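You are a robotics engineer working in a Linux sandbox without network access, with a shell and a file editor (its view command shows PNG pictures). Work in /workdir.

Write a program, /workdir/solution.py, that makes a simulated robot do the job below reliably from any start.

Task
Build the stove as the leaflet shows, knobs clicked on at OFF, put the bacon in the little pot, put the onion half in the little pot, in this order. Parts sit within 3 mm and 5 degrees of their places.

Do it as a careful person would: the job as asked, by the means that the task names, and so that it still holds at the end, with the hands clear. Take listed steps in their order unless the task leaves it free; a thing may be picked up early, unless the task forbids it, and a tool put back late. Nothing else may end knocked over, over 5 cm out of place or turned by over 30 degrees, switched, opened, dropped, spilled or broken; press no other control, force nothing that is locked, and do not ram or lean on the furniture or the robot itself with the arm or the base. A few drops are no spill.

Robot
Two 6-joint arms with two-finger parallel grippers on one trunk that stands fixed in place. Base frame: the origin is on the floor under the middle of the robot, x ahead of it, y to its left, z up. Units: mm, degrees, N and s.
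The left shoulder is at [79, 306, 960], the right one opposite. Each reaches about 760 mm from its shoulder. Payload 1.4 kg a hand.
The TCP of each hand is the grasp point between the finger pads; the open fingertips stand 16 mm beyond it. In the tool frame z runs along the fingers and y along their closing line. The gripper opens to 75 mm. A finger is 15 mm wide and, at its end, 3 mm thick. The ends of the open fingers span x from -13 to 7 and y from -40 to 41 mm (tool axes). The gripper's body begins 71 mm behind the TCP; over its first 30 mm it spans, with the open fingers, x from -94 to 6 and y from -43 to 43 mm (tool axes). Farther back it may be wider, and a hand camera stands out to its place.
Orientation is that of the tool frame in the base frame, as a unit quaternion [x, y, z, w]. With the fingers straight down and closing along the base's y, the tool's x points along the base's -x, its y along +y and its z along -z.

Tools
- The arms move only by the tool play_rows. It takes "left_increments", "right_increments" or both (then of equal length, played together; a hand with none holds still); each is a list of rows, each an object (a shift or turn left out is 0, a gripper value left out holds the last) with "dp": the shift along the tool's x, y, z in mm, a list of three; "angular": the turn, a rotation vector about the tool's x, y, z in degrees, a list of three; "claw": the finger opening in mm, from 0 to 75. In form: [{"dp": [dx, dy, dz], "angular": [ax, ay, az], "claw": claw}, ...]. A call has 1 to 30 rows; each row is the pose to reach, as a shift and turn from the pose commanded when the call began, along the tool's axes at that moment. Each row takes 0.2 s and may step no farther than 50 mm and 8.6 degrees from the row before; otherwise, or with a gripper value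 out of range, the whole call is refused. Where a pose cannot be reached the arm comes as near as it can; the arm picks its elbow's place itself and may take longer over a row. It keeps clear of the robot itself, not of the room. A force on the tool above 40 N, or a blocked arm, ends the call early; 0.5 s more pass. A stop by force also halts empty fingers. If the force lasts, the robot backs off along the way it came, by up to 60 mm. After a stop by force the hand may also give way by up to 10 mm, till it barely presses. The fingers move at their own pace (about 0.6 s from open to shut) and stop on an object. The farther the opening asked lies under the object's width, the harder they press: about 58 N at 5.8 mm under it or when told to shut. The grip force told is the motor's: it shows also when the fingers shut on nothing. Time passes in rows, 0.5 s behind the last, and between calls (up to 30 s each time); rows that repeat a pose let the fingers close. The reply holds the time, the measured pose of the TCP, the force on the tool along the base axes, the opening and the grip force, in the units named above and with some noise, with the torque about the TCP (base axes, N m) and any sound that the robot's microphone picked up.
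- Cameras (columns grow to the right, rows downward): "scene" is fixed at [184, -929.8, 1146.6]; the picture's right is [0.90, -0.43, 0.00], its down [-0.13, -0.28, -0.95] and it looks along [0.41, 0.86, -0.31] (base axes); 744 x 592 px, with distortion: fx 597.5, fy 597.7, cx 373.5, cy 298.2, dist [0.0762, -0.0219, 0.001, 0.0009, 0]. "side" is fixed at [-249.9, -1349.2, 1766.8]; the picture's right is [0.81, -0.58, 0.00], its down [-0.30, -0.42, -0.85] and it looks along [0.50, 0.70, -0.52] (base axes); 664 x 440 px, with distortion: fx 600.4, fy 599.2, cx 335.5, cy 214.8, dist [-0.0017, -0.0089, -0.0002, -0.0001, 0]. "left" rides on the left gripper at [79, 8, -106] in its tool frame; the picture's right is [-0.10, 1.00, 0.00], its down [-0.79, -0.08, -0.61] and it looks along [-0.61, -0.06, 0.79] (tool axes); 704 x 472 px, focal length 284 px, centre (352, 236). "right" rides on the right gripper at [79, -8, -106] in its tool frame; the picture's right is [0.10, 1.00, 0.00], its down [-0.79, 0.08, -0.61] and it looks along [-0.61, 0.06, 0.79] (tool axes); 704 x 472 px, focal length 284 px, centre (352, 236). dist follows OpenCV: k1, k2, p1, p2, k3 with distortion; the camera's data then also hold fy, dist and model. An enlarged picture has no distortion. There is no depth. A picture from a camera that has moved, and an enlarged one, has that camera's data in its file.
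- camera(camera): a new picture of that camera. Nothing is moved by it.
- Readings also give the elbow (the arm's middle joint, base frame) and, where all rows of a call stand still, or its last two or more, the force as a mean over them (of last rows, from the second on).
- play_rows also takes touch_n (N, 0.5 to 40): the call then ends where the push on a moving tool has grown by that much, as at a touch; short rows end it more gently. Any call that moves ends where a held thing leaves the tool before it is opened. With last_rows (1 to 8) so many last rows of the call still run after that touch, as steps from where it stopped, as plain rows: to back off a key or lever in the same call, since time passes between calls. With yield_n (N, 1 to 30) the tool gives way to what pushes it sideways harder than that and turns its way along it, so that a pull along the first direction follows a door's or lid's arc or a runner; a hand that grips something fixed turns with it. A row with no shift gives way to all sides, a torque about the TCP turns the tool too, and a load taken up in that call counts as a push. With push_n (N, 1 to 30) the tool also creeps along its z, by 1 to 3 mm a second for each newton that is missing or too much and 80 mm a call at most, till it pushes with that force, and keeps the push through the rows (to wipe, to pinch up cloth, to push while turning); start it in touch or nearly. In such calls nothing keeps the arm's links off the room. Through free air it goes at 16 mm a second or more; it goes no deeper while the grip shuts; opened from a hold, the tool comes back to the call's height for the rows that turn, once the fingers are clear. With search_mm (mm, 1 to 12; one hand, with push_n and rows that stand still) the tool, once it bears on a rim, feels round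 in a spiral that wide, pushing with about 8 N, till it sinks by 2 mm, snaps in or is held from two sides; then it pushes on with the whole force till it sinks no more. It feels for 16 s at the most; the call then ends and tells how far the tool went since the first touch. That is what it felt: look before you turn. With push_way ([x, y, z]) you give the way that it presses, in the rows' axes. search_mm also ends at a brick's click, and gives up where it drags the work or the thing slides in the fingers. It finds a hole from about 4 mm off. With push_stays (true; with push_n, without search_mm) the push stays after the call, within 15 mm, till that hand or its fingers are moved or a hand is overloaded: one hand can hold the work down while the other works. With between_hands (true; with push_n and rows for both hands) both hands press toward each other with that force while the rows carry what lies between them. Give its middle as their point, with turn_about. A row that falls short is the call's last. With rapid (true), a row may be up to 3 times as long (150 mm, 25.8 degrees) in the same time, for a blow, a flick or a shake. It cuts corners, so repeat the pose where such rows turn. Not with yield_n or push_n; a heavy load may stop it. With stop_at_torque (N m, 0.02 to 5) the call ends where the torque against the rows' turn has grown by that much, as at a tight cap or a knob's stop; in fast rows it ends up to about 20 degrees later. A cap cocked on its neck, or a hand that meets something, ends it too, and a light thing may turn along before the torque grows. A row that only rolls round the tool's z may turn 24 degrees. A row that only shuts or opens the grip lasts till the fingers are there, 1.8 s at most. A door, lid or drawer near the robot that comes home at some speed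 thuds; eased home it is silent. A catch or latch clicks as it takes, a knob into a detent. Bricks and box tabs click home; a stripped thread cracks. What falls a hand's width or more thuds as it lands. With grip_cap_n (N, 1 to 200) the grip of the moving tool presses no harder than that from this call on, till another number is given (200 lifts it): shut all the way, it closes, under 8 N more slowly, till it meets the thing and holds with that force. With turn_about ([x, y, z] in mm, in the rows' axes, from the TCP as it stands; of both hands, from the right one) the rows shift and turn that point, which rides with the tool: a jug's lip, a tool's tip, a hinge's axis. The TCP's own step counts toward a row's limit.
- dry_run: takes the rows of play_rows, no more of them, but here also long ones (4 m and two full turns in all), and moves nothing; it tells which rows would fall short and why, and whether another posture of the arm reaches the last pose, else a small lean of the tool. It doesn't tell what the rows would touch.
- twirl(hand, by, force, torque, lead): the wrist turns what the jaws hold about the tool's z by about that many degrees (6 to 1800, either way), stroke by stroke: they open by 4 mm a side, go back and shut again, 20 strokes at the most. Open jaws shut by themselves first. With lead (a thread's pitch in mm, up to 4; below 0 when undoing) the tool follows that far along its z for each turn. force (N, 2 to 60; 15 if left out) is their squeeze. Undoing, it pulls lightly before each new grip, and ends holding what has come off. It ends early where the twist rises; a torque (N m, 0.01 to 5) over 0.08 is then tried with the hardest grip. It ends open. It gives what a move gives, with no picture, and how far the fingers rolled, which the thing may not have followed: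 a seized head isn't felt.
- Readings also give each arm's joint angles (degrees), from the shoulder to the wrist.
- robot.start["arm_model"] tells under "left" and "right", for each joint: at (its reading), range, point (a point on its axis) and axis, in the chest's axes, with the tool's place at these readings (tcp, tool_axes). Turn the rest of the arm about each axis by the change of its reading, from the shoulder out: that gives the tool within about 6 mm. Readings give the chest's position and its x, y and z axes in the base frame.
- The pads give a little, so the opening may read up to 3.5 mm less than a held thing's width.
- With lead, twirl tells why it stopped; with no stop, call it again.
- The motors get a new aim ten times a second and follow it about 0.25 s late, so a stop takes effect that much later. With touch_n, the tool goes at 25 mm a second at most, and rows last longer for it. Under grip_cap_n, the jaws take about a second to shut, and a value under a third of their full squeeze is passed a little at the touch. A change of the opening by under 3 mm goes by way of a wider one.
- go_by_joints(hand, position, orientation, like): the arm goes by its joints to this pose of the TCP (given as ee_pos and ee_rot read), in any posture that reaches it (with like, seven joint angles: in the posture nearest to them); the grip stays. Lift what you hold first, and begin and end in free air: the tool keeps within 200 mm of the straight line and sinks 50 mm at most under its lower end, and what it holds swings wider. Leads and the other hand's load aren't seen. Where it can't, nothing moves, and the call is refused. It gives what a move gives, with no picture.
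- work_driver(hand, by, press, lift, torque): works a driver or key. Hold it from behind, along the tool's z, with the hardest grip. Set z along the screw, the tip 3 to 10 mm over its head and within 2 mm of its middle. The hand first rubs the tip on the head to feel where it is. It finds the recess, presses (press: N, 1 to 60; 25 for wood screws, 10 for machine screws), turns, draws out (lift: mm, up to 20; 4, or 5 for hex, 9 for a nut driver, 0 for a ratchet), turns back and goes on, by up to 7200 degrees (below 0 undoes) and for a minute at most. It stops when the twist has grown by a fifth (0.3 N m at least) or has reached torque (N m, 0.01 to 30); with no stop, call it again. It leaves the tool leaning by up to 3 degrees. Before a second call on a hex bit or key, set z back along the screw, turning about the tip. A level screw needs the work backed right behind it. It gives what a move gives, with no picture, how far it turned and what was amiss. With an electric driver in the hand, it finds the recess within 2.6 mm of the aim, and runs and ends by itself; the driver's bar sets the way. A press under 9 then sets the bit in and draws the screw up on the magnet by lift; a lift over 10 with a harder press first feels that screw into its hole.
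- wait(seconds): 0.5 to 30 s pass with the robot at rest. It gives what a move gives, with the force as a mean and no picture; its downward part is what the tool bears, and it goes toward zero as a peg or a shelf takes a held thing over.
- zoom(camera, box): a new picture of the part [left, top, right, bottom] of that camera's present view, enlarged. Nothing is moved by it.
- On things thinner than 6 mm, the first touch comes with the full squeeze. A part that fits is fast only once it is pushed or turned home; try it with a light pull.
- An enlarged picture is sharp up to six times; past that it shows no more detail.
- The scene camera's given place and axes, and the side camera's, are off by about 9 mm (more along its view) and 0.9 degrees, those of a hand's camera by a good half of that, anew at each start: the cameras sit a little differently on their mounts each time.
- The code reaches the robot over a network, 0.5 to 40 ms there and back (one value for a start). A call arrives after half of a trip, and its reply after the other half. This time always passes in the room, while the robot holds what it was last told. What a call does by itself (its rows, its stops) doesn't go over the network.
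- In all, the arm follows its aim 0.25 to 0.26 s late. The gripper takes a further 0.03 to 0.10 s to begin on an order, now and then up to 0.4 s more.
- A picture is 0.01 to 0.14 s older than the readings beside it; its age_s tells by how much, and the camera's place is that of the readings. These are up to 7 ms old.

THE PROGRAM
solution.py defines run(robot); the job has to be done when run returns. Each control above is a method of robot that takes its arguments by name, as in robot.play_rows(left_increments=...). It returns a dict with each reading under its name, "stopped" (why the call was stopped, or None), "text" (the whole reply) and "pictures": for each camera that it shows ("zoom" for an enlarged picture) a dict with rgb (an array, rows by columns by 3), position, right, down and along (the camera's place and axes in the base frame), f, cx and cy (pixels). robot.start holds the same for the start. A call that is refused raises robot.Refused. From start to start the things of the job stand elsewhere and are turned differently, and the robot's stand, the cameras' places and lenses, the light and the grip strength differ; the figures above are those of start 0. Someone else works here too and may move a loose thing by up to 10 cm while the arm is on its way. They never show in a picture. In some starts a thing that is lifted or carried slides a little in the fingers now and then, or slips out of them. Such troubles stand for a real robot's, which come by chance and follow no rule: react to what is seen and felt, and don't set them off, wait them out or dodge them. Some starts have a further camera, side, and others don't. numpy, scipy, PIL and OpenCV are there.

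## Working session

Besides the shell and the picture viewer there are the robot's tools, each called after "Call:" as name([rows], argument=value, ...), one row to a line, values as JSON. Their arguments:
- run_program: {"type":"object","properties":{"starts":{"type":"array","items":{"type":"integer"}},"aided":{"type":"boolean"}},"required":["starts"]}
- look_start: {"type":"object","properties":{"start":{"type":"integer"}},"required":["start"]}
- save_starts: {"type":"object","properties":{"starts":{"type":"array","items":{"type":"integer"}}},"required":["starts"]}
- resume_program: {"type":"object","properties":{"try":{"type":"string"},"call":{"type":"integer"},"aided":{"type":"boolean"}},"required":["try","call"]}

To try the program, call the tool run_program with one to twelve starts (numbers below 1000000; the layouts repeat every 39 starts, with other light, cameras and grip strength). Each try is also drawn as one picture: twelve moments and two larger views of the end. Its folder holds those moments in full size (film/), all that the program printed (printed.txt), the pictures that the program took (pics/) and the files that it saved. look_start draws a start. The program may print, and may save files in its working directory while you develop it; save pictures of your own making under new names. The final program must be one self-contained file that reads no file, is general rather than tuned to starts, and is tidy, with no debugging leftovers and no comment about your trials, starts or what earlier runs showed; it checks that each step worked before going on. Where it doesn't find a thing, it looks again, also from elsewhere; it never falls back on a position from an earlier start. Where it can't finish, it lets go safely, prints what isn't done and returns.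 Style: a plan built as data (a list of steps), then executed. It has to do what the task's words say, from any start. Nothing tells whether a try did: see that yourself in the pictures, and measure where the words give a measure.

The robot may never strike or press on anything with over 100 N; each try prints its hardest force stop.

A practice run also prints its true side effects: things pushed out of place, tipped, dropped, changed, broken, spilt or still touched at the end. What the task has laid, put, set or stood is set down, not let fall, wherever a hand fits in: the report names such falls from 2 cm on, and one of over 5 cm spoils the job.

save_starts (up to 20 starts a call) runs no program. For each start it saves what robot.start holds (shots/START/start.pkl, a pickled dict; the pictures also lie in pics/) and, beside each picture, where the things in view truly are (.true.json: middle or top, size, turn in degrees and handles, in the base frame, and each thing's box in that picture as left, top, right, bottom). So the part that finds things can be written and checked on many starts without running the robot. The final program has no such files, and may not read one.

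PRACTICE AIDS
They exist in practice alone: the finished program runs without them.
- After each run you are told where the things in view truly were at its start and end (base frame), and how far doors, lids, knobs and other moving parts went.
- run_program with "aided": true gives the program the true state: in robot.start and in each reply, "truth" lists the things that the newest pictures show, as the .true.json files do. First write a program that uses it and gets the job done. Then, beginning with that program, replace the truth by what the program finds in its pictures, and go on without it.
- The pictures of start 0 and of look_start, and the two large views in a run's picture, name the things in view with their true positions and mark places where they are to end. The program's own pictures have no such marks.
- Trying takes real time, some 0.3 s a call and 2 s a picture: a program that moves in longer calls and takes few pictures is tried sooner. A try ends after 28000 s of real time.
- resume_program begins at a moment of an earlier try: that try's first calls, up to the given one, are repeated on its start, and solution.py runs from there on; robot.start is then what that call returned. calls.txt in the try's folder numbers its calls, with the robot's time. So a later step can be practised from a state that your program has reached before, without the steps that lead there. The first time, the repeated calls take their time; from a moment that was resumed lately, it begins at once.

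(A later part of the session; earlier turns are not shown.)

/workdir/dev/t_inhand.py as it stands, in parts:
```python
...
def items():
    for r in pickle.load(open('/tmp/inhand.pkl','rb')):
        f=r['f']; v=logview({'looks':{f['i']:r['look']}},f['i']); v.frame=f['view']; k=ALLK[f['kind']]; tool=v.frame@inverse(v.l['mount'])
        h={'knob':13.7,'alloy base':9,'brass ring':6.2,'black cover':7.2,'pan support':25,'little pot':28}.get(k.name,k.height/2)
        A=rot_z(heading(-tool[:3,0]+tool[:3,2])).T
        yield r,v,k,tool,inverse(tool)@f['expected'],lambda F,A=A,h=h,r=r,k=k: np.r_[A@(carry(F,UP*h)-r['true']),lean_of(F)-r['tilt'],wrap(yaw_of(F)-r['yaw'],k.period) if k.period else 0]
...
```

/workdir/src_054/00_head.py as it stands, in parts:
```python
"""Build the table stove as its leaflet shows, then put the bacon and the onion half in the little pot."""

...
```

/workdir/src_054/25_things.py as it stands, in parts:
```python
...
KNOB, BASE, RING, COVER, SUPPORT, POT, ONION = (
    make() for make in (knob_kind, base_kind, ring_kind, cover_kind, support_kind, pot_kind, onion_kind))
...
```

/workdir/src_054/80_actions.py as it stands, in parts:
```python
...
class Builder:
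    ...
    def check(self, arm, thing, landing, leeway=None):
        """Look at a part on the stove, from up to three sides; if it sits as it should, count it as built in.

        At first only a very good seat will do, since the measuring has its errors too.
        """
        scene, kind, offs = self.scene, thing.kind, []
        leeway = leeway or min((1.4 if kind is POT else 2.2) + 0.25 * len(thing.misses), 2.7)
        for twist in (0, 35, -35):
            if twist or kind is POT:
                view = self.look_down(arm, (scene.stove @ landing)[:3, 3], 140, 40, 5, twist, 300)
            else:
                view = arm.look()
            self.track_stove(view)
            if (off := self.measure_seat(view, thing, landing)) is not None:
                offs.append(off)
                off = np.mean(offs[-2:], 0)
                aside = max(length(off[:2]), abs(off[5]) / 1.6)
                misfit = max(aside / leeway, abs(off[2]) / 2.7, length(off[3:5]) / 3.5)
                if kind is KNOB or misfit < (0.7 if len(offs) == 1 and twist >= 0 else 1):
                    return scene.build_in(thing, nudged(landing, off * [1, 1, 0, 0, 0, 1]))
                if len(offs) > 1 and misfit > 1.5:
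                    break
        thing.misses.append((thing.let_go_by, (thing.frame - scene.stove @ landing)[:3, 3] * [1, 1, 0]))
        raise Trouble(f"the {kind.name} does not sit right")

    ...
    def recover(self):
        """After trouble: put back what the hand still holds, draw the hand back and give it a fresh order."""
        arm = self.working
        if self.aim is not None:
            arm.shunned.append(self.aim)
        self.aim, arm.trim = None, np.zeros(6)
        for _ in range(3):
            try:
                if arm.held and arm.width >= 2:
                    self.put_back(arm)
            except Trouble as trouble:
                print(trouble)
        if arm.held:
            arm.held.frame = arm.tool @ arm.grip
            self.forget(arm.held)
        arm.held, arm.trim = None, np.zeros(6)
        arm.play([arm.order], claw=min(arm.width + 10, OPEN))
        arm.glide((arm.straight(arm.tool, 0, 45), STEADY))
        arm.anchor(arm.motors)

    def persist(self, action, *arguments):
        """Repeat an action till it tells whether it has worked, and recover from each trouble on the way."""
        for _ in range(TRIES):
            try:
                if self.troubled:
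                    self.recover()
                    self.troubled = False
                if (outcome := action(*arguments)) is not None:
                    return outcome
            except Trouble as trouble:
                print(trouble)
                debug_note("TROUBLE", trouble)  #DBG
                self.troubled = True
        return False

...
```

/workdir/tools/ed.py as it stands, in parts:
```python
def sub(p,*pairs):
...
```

```bash
cd /workdir; for s in 555 547 507 518 468 29 275 482; do echo "== $s"; awk '/STEP put the little pot/,0' runs/055_start$s/dbg.txt | grep -E "check #.*little pot|TRUE little pot|TROUBLE|STEP see" | awk '/check/{printf "%s | ",$0; next}{print}' | sed -E 's/ +/ /g; s/little pot//g' | cut -c1-170; done
```

```text
== 555
 check #52  0.65 292 [ -1.23 0.29 -0.5 -0.04 -0.17 -177.49] lean 0.11 z 844.86 | TRUE  [-1. 0.] z 870.00 yaw 2.00 tilt 0
 check #53  0.69 279 [ -0.7 0.25 0.16 0.17 -0.46 -177.81] lean 0.32 z 845.69 | TRUE  [-1. 0.] z 870.00 yaw 2.00 tilt 0
 check #54  0.57 269 [-0.79 0.19 0.42 0.24 -0.26 2.26] lean 0.35 z 846.14 | TRUE  [-1. 0.] z 870.00 yaw 2.00 tilt 0
STEP see that the  still sits right 731.21
 check #61  0.66 297 [ -1.5 0.51 -0.45 -0.07 -0.09 -177.24] lean 0.08 z 845.19 | TRUE  [-1. 1.] z 870.00 yaw 3.00 tilt 0
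== 547
 check #47  0.66 306 [ 1.43 -1.95 0.66 -0.14 -0.21 -0.5 ] lean 0.25 z 842.74 | TRUE  [ 2. -3.] z 870.00 yaw -1.00 tilt 0
 check #48  0.63 271 [ 1.33 -1.45 0.41 -0.15 0.25 179.43] lean 0.19 z 841.56 | TRUE  [ 2. -3.] z 870.00 yaw -1.00 tilt 0
TROUBLE the  does not sit right
 check #51  0.67 272 [ 0.38 -0.59 0.08 0.18 0.21 0.73] lean 0.28 z 841.16 | TRUE  [ 1. -1.] z 870.00 yaw 1.00 tilt 0
STEP see that the  still sits right 753.86
 check #59  0.67 307 [ 0.46 -0.56 0.58 0.45 -0.48 -179.19] lean 0.42 z 841.15 | TRUE  [ 1. -1.] z 870.00 yaw 1.00 tilt 0
== 507
 check #61  0.63 294 [ -2.38 0.95 0.05 0.37 -0.23 -179.32] lean 0.28 z 842.78 | TRUE  [-1.97 0.22] z 870.00 yaw 1.00 tilt 0
 check #62  0.66 275 [ -1.65 1.46 -0.12 -0.05 -0.23 -178.86] lean 0.15 z 842.33 | TRUE  [-1.97 0.22] z 870.00 yaw 1.00 tilt 0
 check #63  0.62 291 [-2.15 0.14 0.4 -0.18 -0.27 0.49] lean 0.32 z 842.83 | TRUE  [-1.97 0.22] z 870.00 yaw 1.00 tilt 0
TROUBLE the  does not sit right
TROUBLE the fingers did not get round the 
 check #67  0.65 295 [ -0.8 -0.47 0.23 -0.41 0.38 179.13] lean 0.36 z 842.63 | TRUE  [-1. -0.81] z 870.00 yaw 0.00 tilt 0
STEP see that the  still sits right 896.65
 check #74  0.63 297 [ -0.74 -0.46 0.16 -0.24 0.47 179.27] lean 0.33 z 842.64 | TRUE  [-1. -0.81] z 870.00 yaw 0.00 tilt 0
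== 518
 check #52  0.60 308 [ 1.05 -4.71 0.03 -0.39 0.21 177.58] lean 0.29 z 845.21 | TRUE  [ 1. -5.] z 870.00 yaw -2.00 tilt 0
 check #53  0.62 279 [ 1.16 -4.28 0.05 -0.45 -0.05 -1.98] lean 0.45 z 845.64 | TRUE  [ 1. -5.] z 870.00 yaw -2.00 tilt 0
TROUBLE the  does not sit right
 check #56  0.64 299 [ 0.37 -0.08 -0.22 0.57 0.01 -0.9 ] lean 0.57 z 845.55 | TRUE  [ 0. -1.] z 870.00 yaw -1.00 tilt 0
TROUBLE the fingers did not get round the bacon
STEP see that the  still sits right 853.62
 check #64  0.62 296 [ 0.42 -0.02 -0.41 0.12 -0.6 179.14] lean 0.39 z 845.56 | TRUE  [ 0. -1.] z 870.00 yaw -1.00 tilt 0
== 468
 check #59  0.66 294 [-2.5 2.96 -0.55 -0.19 0.16 2.53] lean 0.25 z 841.67 | TRUE  [-1.93 1.22] z 870.00 yaw 2.00 tilt 0
 check #60  0.68 280 [-1.55 2.7 -0.28 -0.26 0.47 2.8 ] lean 0.53 z 841.88 | TRUE  [-1.93 1.22] z 870.00 yaw 2.00 tilt 0
TROUBLE the  does not sit right
 check #64  0.65 294 [ 0.36 -0.92 -0.4 -0.36 0.19 -1.06] lean 0.41 z 841.55 | TRUE  [-0.04 -1.84] z 870.00 yaw -1.00 tilt 0
 check #65  0.67 281 [ 0.83 -0.16 -0.5 0.82 0.31 179.63] lean 0.56 z 841.41 | TRUE  [-0.04 -1.84] z 870.00 yaw -1.00 tilt 0
 check #66  0.61 291 [-0.31 -1.06 -0.66 -0.28 0.09 -1.07] lean 0.30 z 841.25 | TRUE  [-0.04 -1.84] z 870.00 yaw -1.00 tilt 0
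TROUBLE the  does not sit right
 check #71  0.64 295 [ 0.42 1.23 -0.8 0.42 0.43 179.6 ] lean 0.38 z 841.01 | TRUE  [ 1. -0.88] z 870.00 yaw 0.00 tilt 0
STEP see that the  still sits right 984.34
 check #78  0.63 295 [ 0.43 1.1 -0.81 0.51 0.35 179.77] lean 0.39 z 841.08 | TRUE  [ 1. -0.88] z 870.00 yaw 0.00 tilt 0
== 29
 check #57  0.61 300 [-0.6 0.93 0.17 -0.53 0. 1.44] lean 0.53 z 845.81 | TRUE  [-0. 0.] z 870.00 yaw 2.00 tilt 0
STEP see that the  still sits right 795.84
 check #64  0.61 293 [-0.66 0.95 0.38 -0.43 -0.09 1.25] lean 0.44 z 846.08 | TRUE  [0. 0.] z 870.00 yaw 2.00 tilt 0
== 275
 check #72  0.63 312 [ 0.53 0.24 -0.79 -1.19 0.07 -0.71] lean 1.19 z 849.45 | TRUE  [ 0.56 -0.28] z 870.00 yaw -1.00 tilt 0
TROUBLE the fingers did not get round the bacon
STEP see that the  still sits right 896.99
 check #82  0.63 311 [ 0.74 0.44 -0.21 -1.01 0.16 -1.01] lean 1.02 z 850.23 | TRUE  [ 0.56 -0.28] z 870.00 yaw -1.00 tilt 0
== 482
 check #53  0.62 275 [ 1.52 -2.89 0.51 -0.25 -0.35 -1.23] lean 0.43 z 847.70 | TRUE  [ 2. -3.] z 870.00 yaw -1.00 tilt 0
 check #54  0.65 281 [ 1.6 -2.23 0.43 -0.14 -0.3 -1.62] lean 0.33 z 847.31 | TRUE  [ 2. -3.] z 870.00 yaw -1.00 tilt 0
TROUBLE the  does not sit right
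 check #57  0.65 279 [ 1.38 0.81 -0.37 0.33 0.36 -0.08] lean 0.49 z 846.42 | TRUE  [ 1. -0.] z 870.00 yaw 0.00 tilt 0
 check #58  0.63 268 [ 1.2 1.09 -0.02 -0.19 -0. 180. ] lean 0.12 z 846.81 | TRUE  [ 1. -0.] z 870.00 yaw 0.00 tilt 0
STEP see that the  still sits right 757.48
 check #65  0.64 278 [ 1.1 0.76 0.28 -0.19 -0.34 -0.11] lean 0.39 z 846.79 | TRUE  [1. 0.] z 870.00 yaw 0.00 tilt 0
```

```bash
cd /workdir; cat > dev/t_seated.py <<'EOF'
import glob,re,numpy as np
Z={'alloy base':806,'brass ring':815,'black cover':823}
R={k:[] for k in Z}
for f in sorted(glob.glob('runs/0[3-5]*/dbg.txt')):
    L=open(f).read().splitlines()
    for a,b in zip(L,L[1:]):
        m=re.match(r' +TRUE (alloy base|brass ring|black cover) \[(.*)\] z (\S+) yaw \S+ tilt (\S+)',b)
        n=re.match(r' +check #\d+ \D+ (\S+) \d+ \[(.*)\] lean (\S+)',a)
        if m and n and float(n[1])>.45:
            t=np.array(m[2].split(),float); d=np.array(n[2].split(),float)
            R[m[1]].append((np.hypot(*t),float(m[3])-Z[m[1]],float(m[4]),np.hypot(*d[:2]),d[2],np.hypot(*d[3:5]),f[5:-8]))
for k,r in R.items():
    s=[x for x in r if abs(x[1])<=1 and x[2]<=1]; p=[x for x in r if not(abs(x[1])<=1 and x[2]<=1)]
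    a=np.array([x[:6] for x in s]); print(k,len(s),'true off pct',np.percentile(a[:,0],[50,90,99,100]).round(2),'measured',np.percentile(a[:,3],[50,90,99,100]).round(2),'z',np.percentile(a[:,4],[0,1,99,100]).round(2),'lean',np.percentile(a[:,5],[50,99,100]).round(2))
    for x in sorted(p,key=lambda x:max(abs(x[4])/2.7,x[5]/3.5))[:8]: print('   perched true off %.1f dz %.0f tilt %.0f | meas off %.1f dz %.1f lean %.1f %s'%x)
EOF
python dev/t_seated.py
```

```text
alloy base 266 true off pct [0.76 1.   1.62 2.17] measured [0.53 1.02 1.66 2.48] z [-2.12 -1.84  1.44  1.85] lean [0.32 1.02 1.65]
brass ring 273 true off pct [1.13 1.56 2.14 2.24] measured [0.68 1.28 2.64 3.99] z [-1.91 -1.21  1.05  1.09] lean [0.35 1.33 2.64]
   perched true off 6.3 dz 4 tilt 10 | meas off 5.8 dz 3.6 lean 9.6 039_start158
   perched true off 6.3 dz 4 tilt 10 | meas off 5.8 dz 3.8 lean 9.7 039_start158
   perched true off 7.2 dz 4 tilt 10 | meas off 8.3 dz 3.5 lean 9.8 039_start199
   perched true off 7.4 dz 4 tilt 10 | meas off 7.0 dz 3.4 lean 9.9 039_start197
   perched true off 6.1 dz 4 tilt 10 | meas off 5.9 dz 4.2 lean 9.9 039_start170
   perched true off 6.1 dz 4 tilt 10 | meas off 4.6 dz 5.3 lean 10.2 039_start170
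   perched true off 7.4 dz 4 tilt 10 | meas off 6.8 dz 3.2 lean 10.3 039_start197
   perched true off 7.2 dz 4 tilt 10 | meas off 7.2 dz 3.7 lean 10.4 039_start199
black cover 364 true off pct [1.41 2.24 2.31 3.19] measured [1.12 2.07 2.78 3.25] z [-1.86 -1.48  1.31  1.54] lean [0.68 2.13 2.55]
   perched true off 7.1 dz 5 tilt 10 | meas off 3.1 dz 0.7 lean 4.1 050_start468
   perched true off 4.1 dz 4 tilt 8 | meas off 3.3 dz 3.2 lean 0.8 039_start158
   perched true off 1.4 dz 4 tilt 7 | meas off 1.3 dz 4.3 lean 5.2 054_start2
   perched true off 1.4 dz 4 tilt 7 | meas off 1.6 dz 4.4 lean 5.2 054_start2
   perched true off 2.1 dz 4 tilt 8 | meas off 3.2 dz 3.9 lean 5.7 050_start468
   perched true off 4.0 dz 4 tilt 8 | meas off 4.0 dz 3.5 lean 5.8 050_start468
   perched true off 1.9 dz 4 tilt 7 | meas off 2.4 dz 4.4 lean 5.9 055_start275
   perched true off 1.4 dz 4 tilt 7 | meas off 1.7 dz 4.7 lean 4.1 054_start2
```

```bash
cd /workdir; cat > dev/t_supyaw.py <<'EOF'
import glob,re,numpy as np
R={'pan support':[],'knob':[]}
for f in sorted(glob.glob('runs/0[3-5]*/dbg.txt')):
    L=open(f).read().splitlines()
    for a,b in zip(L,L[1:]):
        m=re.match(r' +TRUE (pan support|knob) \[(.*)\] z (\S+) yaw (\S+) tilt (\S+)',b)
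        n=re.match(r' +check #\d+ \D+ (\S+) \d+ \[(.*)\] lean (\S+)',a)
        if m and n and float(n[1])>.45:
            t=np.array(m[2].split(),float); d=np.array(n[2].split(),float)
            R[m[1]].append((np.hypot(*t),float(m[3]),float(m[4]),(d[5]+45)%90-45,float(m[5]),f[5:-8]))
for k,r in R.items():
    a=np.array([x[:5] for x in r]); print(k,len(r),'off',np.percentile(a[:,0],[50,99,100]),'z',np.unique(a[:,1]),'|yaw|',np.percentile(abs(a[:,2]),[50,90,99,100]),'err',np.percentile(abs(a[:,2]-a[:,3]),[50,90,99,100]).round(2))
    for x in sorted(r,key=lambda x:-abs(x[2]))[:8]: print('  ',x)
EOF
python dev/t_supyaw.py
```

```text
pan support 320 off [1.         2.09811976 7.21110255] z [817. 820.] |yaw| [0. 1. 1. 1.] err [0.18 0.49 0.86 0.99]
   (np.float64(1.4142135623730951), 817.0, -1.0, np.float64(-0.09000000000000341), 0.0, '030_start18')
   (np.float64(1.4142135623730951), 817.0, -1.0, np.float64(-0.3299999999999983), 0.0, '030_start18')
   (np.float64(2.184971395693774), 817.0, 1.0, np.float64(0.46999999999999886), 0.0, '030_start42')
   (np.float64(1.3944532978913278), 817.0, 1.0, np.float64(0.5300000000000011), 0.0, '033_start41')
   (np.float64(1.3944532978913278), 817.0, 1.0, np.float64(0.3400000000000034), 0.0, '033_start41')
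   (np.float64(0.7256031973468695), 817.0, -1.0, np.float64(-0.3400000000000034), 0.0, '033_start59')
   (np.float64(0.6811754546370561), 817.0, 1.0, np.float64(0.21999999999999886), 0.0, '034_start81')
   (np.float64(1.606268968759591), 817.0, 1.0, np.float64(0.21000000000000085), 0.0, '034_start81')
knob 245 off [0.        1.0482285 1.3806158] z [809.] |yaw| [1. 2. 3. 3.] err [1.21 2.35 3.18 3.28]
   (np.float64(0.0), 809.0, -3.0, np.float64(-0.9299999999999997), 0.0, '032_start60')
   (np.float64(0.0), 809.0, 3.0, np.float64(1.8800000000000026), 0.0, '033_start62')
   (np.float64(0.0), 809.0, -3.0, np.float64(-3.289999999999999), 0.0, '033_start63')
   (np.float64(1.3806158046321213), 809.0, -3.0, np.float64(-4.369999999999997), 0.0, '034_start81')
   (np.float64(0.574543296888929), 809.0, 3.0, np.float64(3.8400000000000034), 0.0, '047_start351')
   (np.float64(0.0), 809.0, 3.0, np.float64(2.009999999999998), 0.0, '050_start491')
   (np.float64(0.0), 809.0, -3.0, np.float64(-1.4200000000000017), 0.0, '050_start492')
   (np.float64(0.0), 809.0, -3.0, np.float64(0.21000000000000085), 0.0, '055_start518')
```

```bash
cd /workdir/tools && python - <<'EOF'
from ed import sub
sub('80_actions.py',
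 ('''        At first only a very good seat will do, since the measuring has its errors too.
''','''        The pot has no guide, and the measuring has its errors too: at first only a very good seat will do for it.
'''),
 ("leeway or min((1.4 if kind is POT else 2.2) + 0.25 * len(thing.misses), 2.7)","leeway or min(1.4 + 0.25 * len(thing.misses) if kind is POT else math.inf, 2.7)"))
EOF
cd /workdir; cat > dev/t_sliplist.py <<'EOF'
import glob,re
from collections import Counter
C=Counter(); N=0
for f in sorted(glob.glob('runs/0[2-5]*/dbg.txt')):
    L=open(f).read().splitlines(); step=None; held=None
    if any('STEP put the little pot' in l for l in L): N+=1
    for i,l in enumerate(L):
        if l.startswith(' leg '): held=re.match(r' leg (\D+?) (left|right)',l)[1]
        if l.startswith('TROUBLE') and 'left the tool' in l:
            C[held]+=1
            if held in('little pot','pan support'):
                nxt=[x for x in L[i+1:] if 'inspect' in x and held in x][:1]
                print(f[5:-8],held,l[8:70],'|',nxt[0][-32:] if nxt else None, '|', [x[8:40] for x in L[i+1:i+60] if x.startswith('TROUBLE')][:3])
print(N,C)
EOF
python dev/t_sliplist.py; grep -l "left the tool" runs/0[345]*/printed.txt | wc -l; ls -d runs/0[345]* | wc -l
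```

```text
024_start1 little pot the right arm did not get there: stopped in row 11 (right hand | -3.81   1.49] lean 4.34 z 758.40 | ['the little pot is not where it w', 'no hold on the little pot was fo', 'the fingers did not get round th']
024_start3 little pot the left arm did not get there: stopped in row 13 (left hand): |  -0.09 16.51] lean 0.50 z 749.27 | ['the little pot does not sit righ']
025_start6 little pot the right arm did not get there: stopped in row 14 (right hand |  -0.16  0.  ] lean 0.36 z 749.50 | []
027_start3 pan support the left arm did not get there: stopped in row 11 (left hand): |   0.15  0.17] lean 0.41 z 753.33 | []
027_start4 little pot the left arm did not get there: stopped in row 11 (left hand): |   0.19 -0.38] lean 0.50 z 752.42 | []
027_start9 pan support the left arm did not get there: stopped in row 9 (left hand):  |   0.2   0.14] lean 0.16 z 752.21 | ['the little pot does not sit righ']
028_start2 pan support the left arm did not get there: stopped in row 11 (left hand): |   0.89  0.29] lean 0.58 z 755.45 | ['the left arm did not get there: ', 'the little pot is not where it w', 'the left arm did not get there: ']
034_start81 pan support the left arm did not get there: stopped in row 12 (left hand): |   0.09  0.15] lean 0.30 z 752.05 | []
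037_start68 pan support the left arm did not get there: stopped in row 10 (left hand): |  -0.11  0.08] lean 0.13 z 753.13 | ['the right arm did not get there:']
037_start68 pan support the right arm did not get there: stopped in row 11 (right hand |   0.27 -0.04] lean 0.18 z 753.55 | ['the little pot does not sit righ']
039_start196 pan support the left arm did not get there: stopped in row 9 (left hand):  |  -1.73  0.32] lean 7.83 z 749.67 | ['the left arm did not get there: ', 'the fingers did not get round th']
039_start196 pan support the left arm did not get there: stopped in row 13 (left hand): |   0.16  0.25] lean 0.53 z 750.33 | ['the fingers did not get round th']
040_start241 pan support the left arm did not get there: stopped in row 11 (left hand): |   0.15 -0.17] lean 0.52 z 751.12 | []
040_start250 pan support the left arm did not get there: stopped in row 12 (left hand): |  0.13 -0.  ] lean 14.60 z 766.59 | []
046_start325 little pot the left arm did not get there: stopped in row 9 (left hand):  |   1.14 -0.17] lean 0.15 z 751.69 | ['the left arm did not get there: ']
046_start325 little pot the left arm did not get there: stopped in row 8 (left hand):  |   0.53 -0.24] lean 0.83 z 751.79 | []
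047_start357 pan support the left arm did not get there: stopped in row 12 (left hand): |  -0.13 -0.09] lean 5.64 z 750.12 | []
050_start468 little pot the right arm did not get there: stopped in row 12 (right hand |   0.01 -0.29] lean 6.82 z 746.14 | ['the little pot does not sit righ']
051_start509 little pot the left arm did not get there: stopped in row 15 (left hand): |   0.73 -0.61] lean 0.41 z 755.97 | ['the little pot does not sit righ']
055_start275 pan support the left arm did not get there: stopped in row 9 (left hand):  |  -0.11 -0.24] lean 0.95 z 757.16 | []
191 Counter({'alloy base': 16, 'pan support': 12, 'little pot': 8, 'brass ring': 8, 'black cover': 6})
34
217
```

```bash
cd /workdir/tools && python - <<'EOF'
from ed import sub
sub('80_actions.py',
 ("leeway or min(1.4 + 0.25 * len(thing.misses) if kind is POT else math.inf, 2.7)","leeway or (min(1.4 + 0.25 * len(thing.misses), 2.7) if kind is POT else 2.7)"),
 ('''        """Repeat an action till it tells whether it has worked, and recover from each trouble on the way."""
''','''        """Repeat an action till it tells whether it has worked, and recover from each trouble on the way.

        A fit or a plan that has no solution counts as trouble too.
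        """
'''),
 ('''            except Trouble as trouble:
                print(trouble)
                debug_note''','''            except (Trouble, ValueError) as trouble:
                print(trouble)
                debug_note'''))
EOF
cd /workdir; python tools/build.py final; python tools/unused.py; awk 'length>120' solution.py | wc -l; grep -n -i -E "debug|DBG|truth|start [0-9]|trial|earlier run" solution.py; sed -n 1,13p solution.py; cp solution.py final_056.py; rm -rf src_056; cp -r src src_056
```

```text
2286 lines
once: ['run']
colour_match unused {'total'}
0
"""Build the table stove as its leaflet shows, then put the bacon and the onion half in the little pot."""

import itertools
import math
import re
from collections import namedtuple

import cv2
import numpy as np
from scipy.ndimage import maximum_filter
from scipy.spatial.transform import Rotation
```

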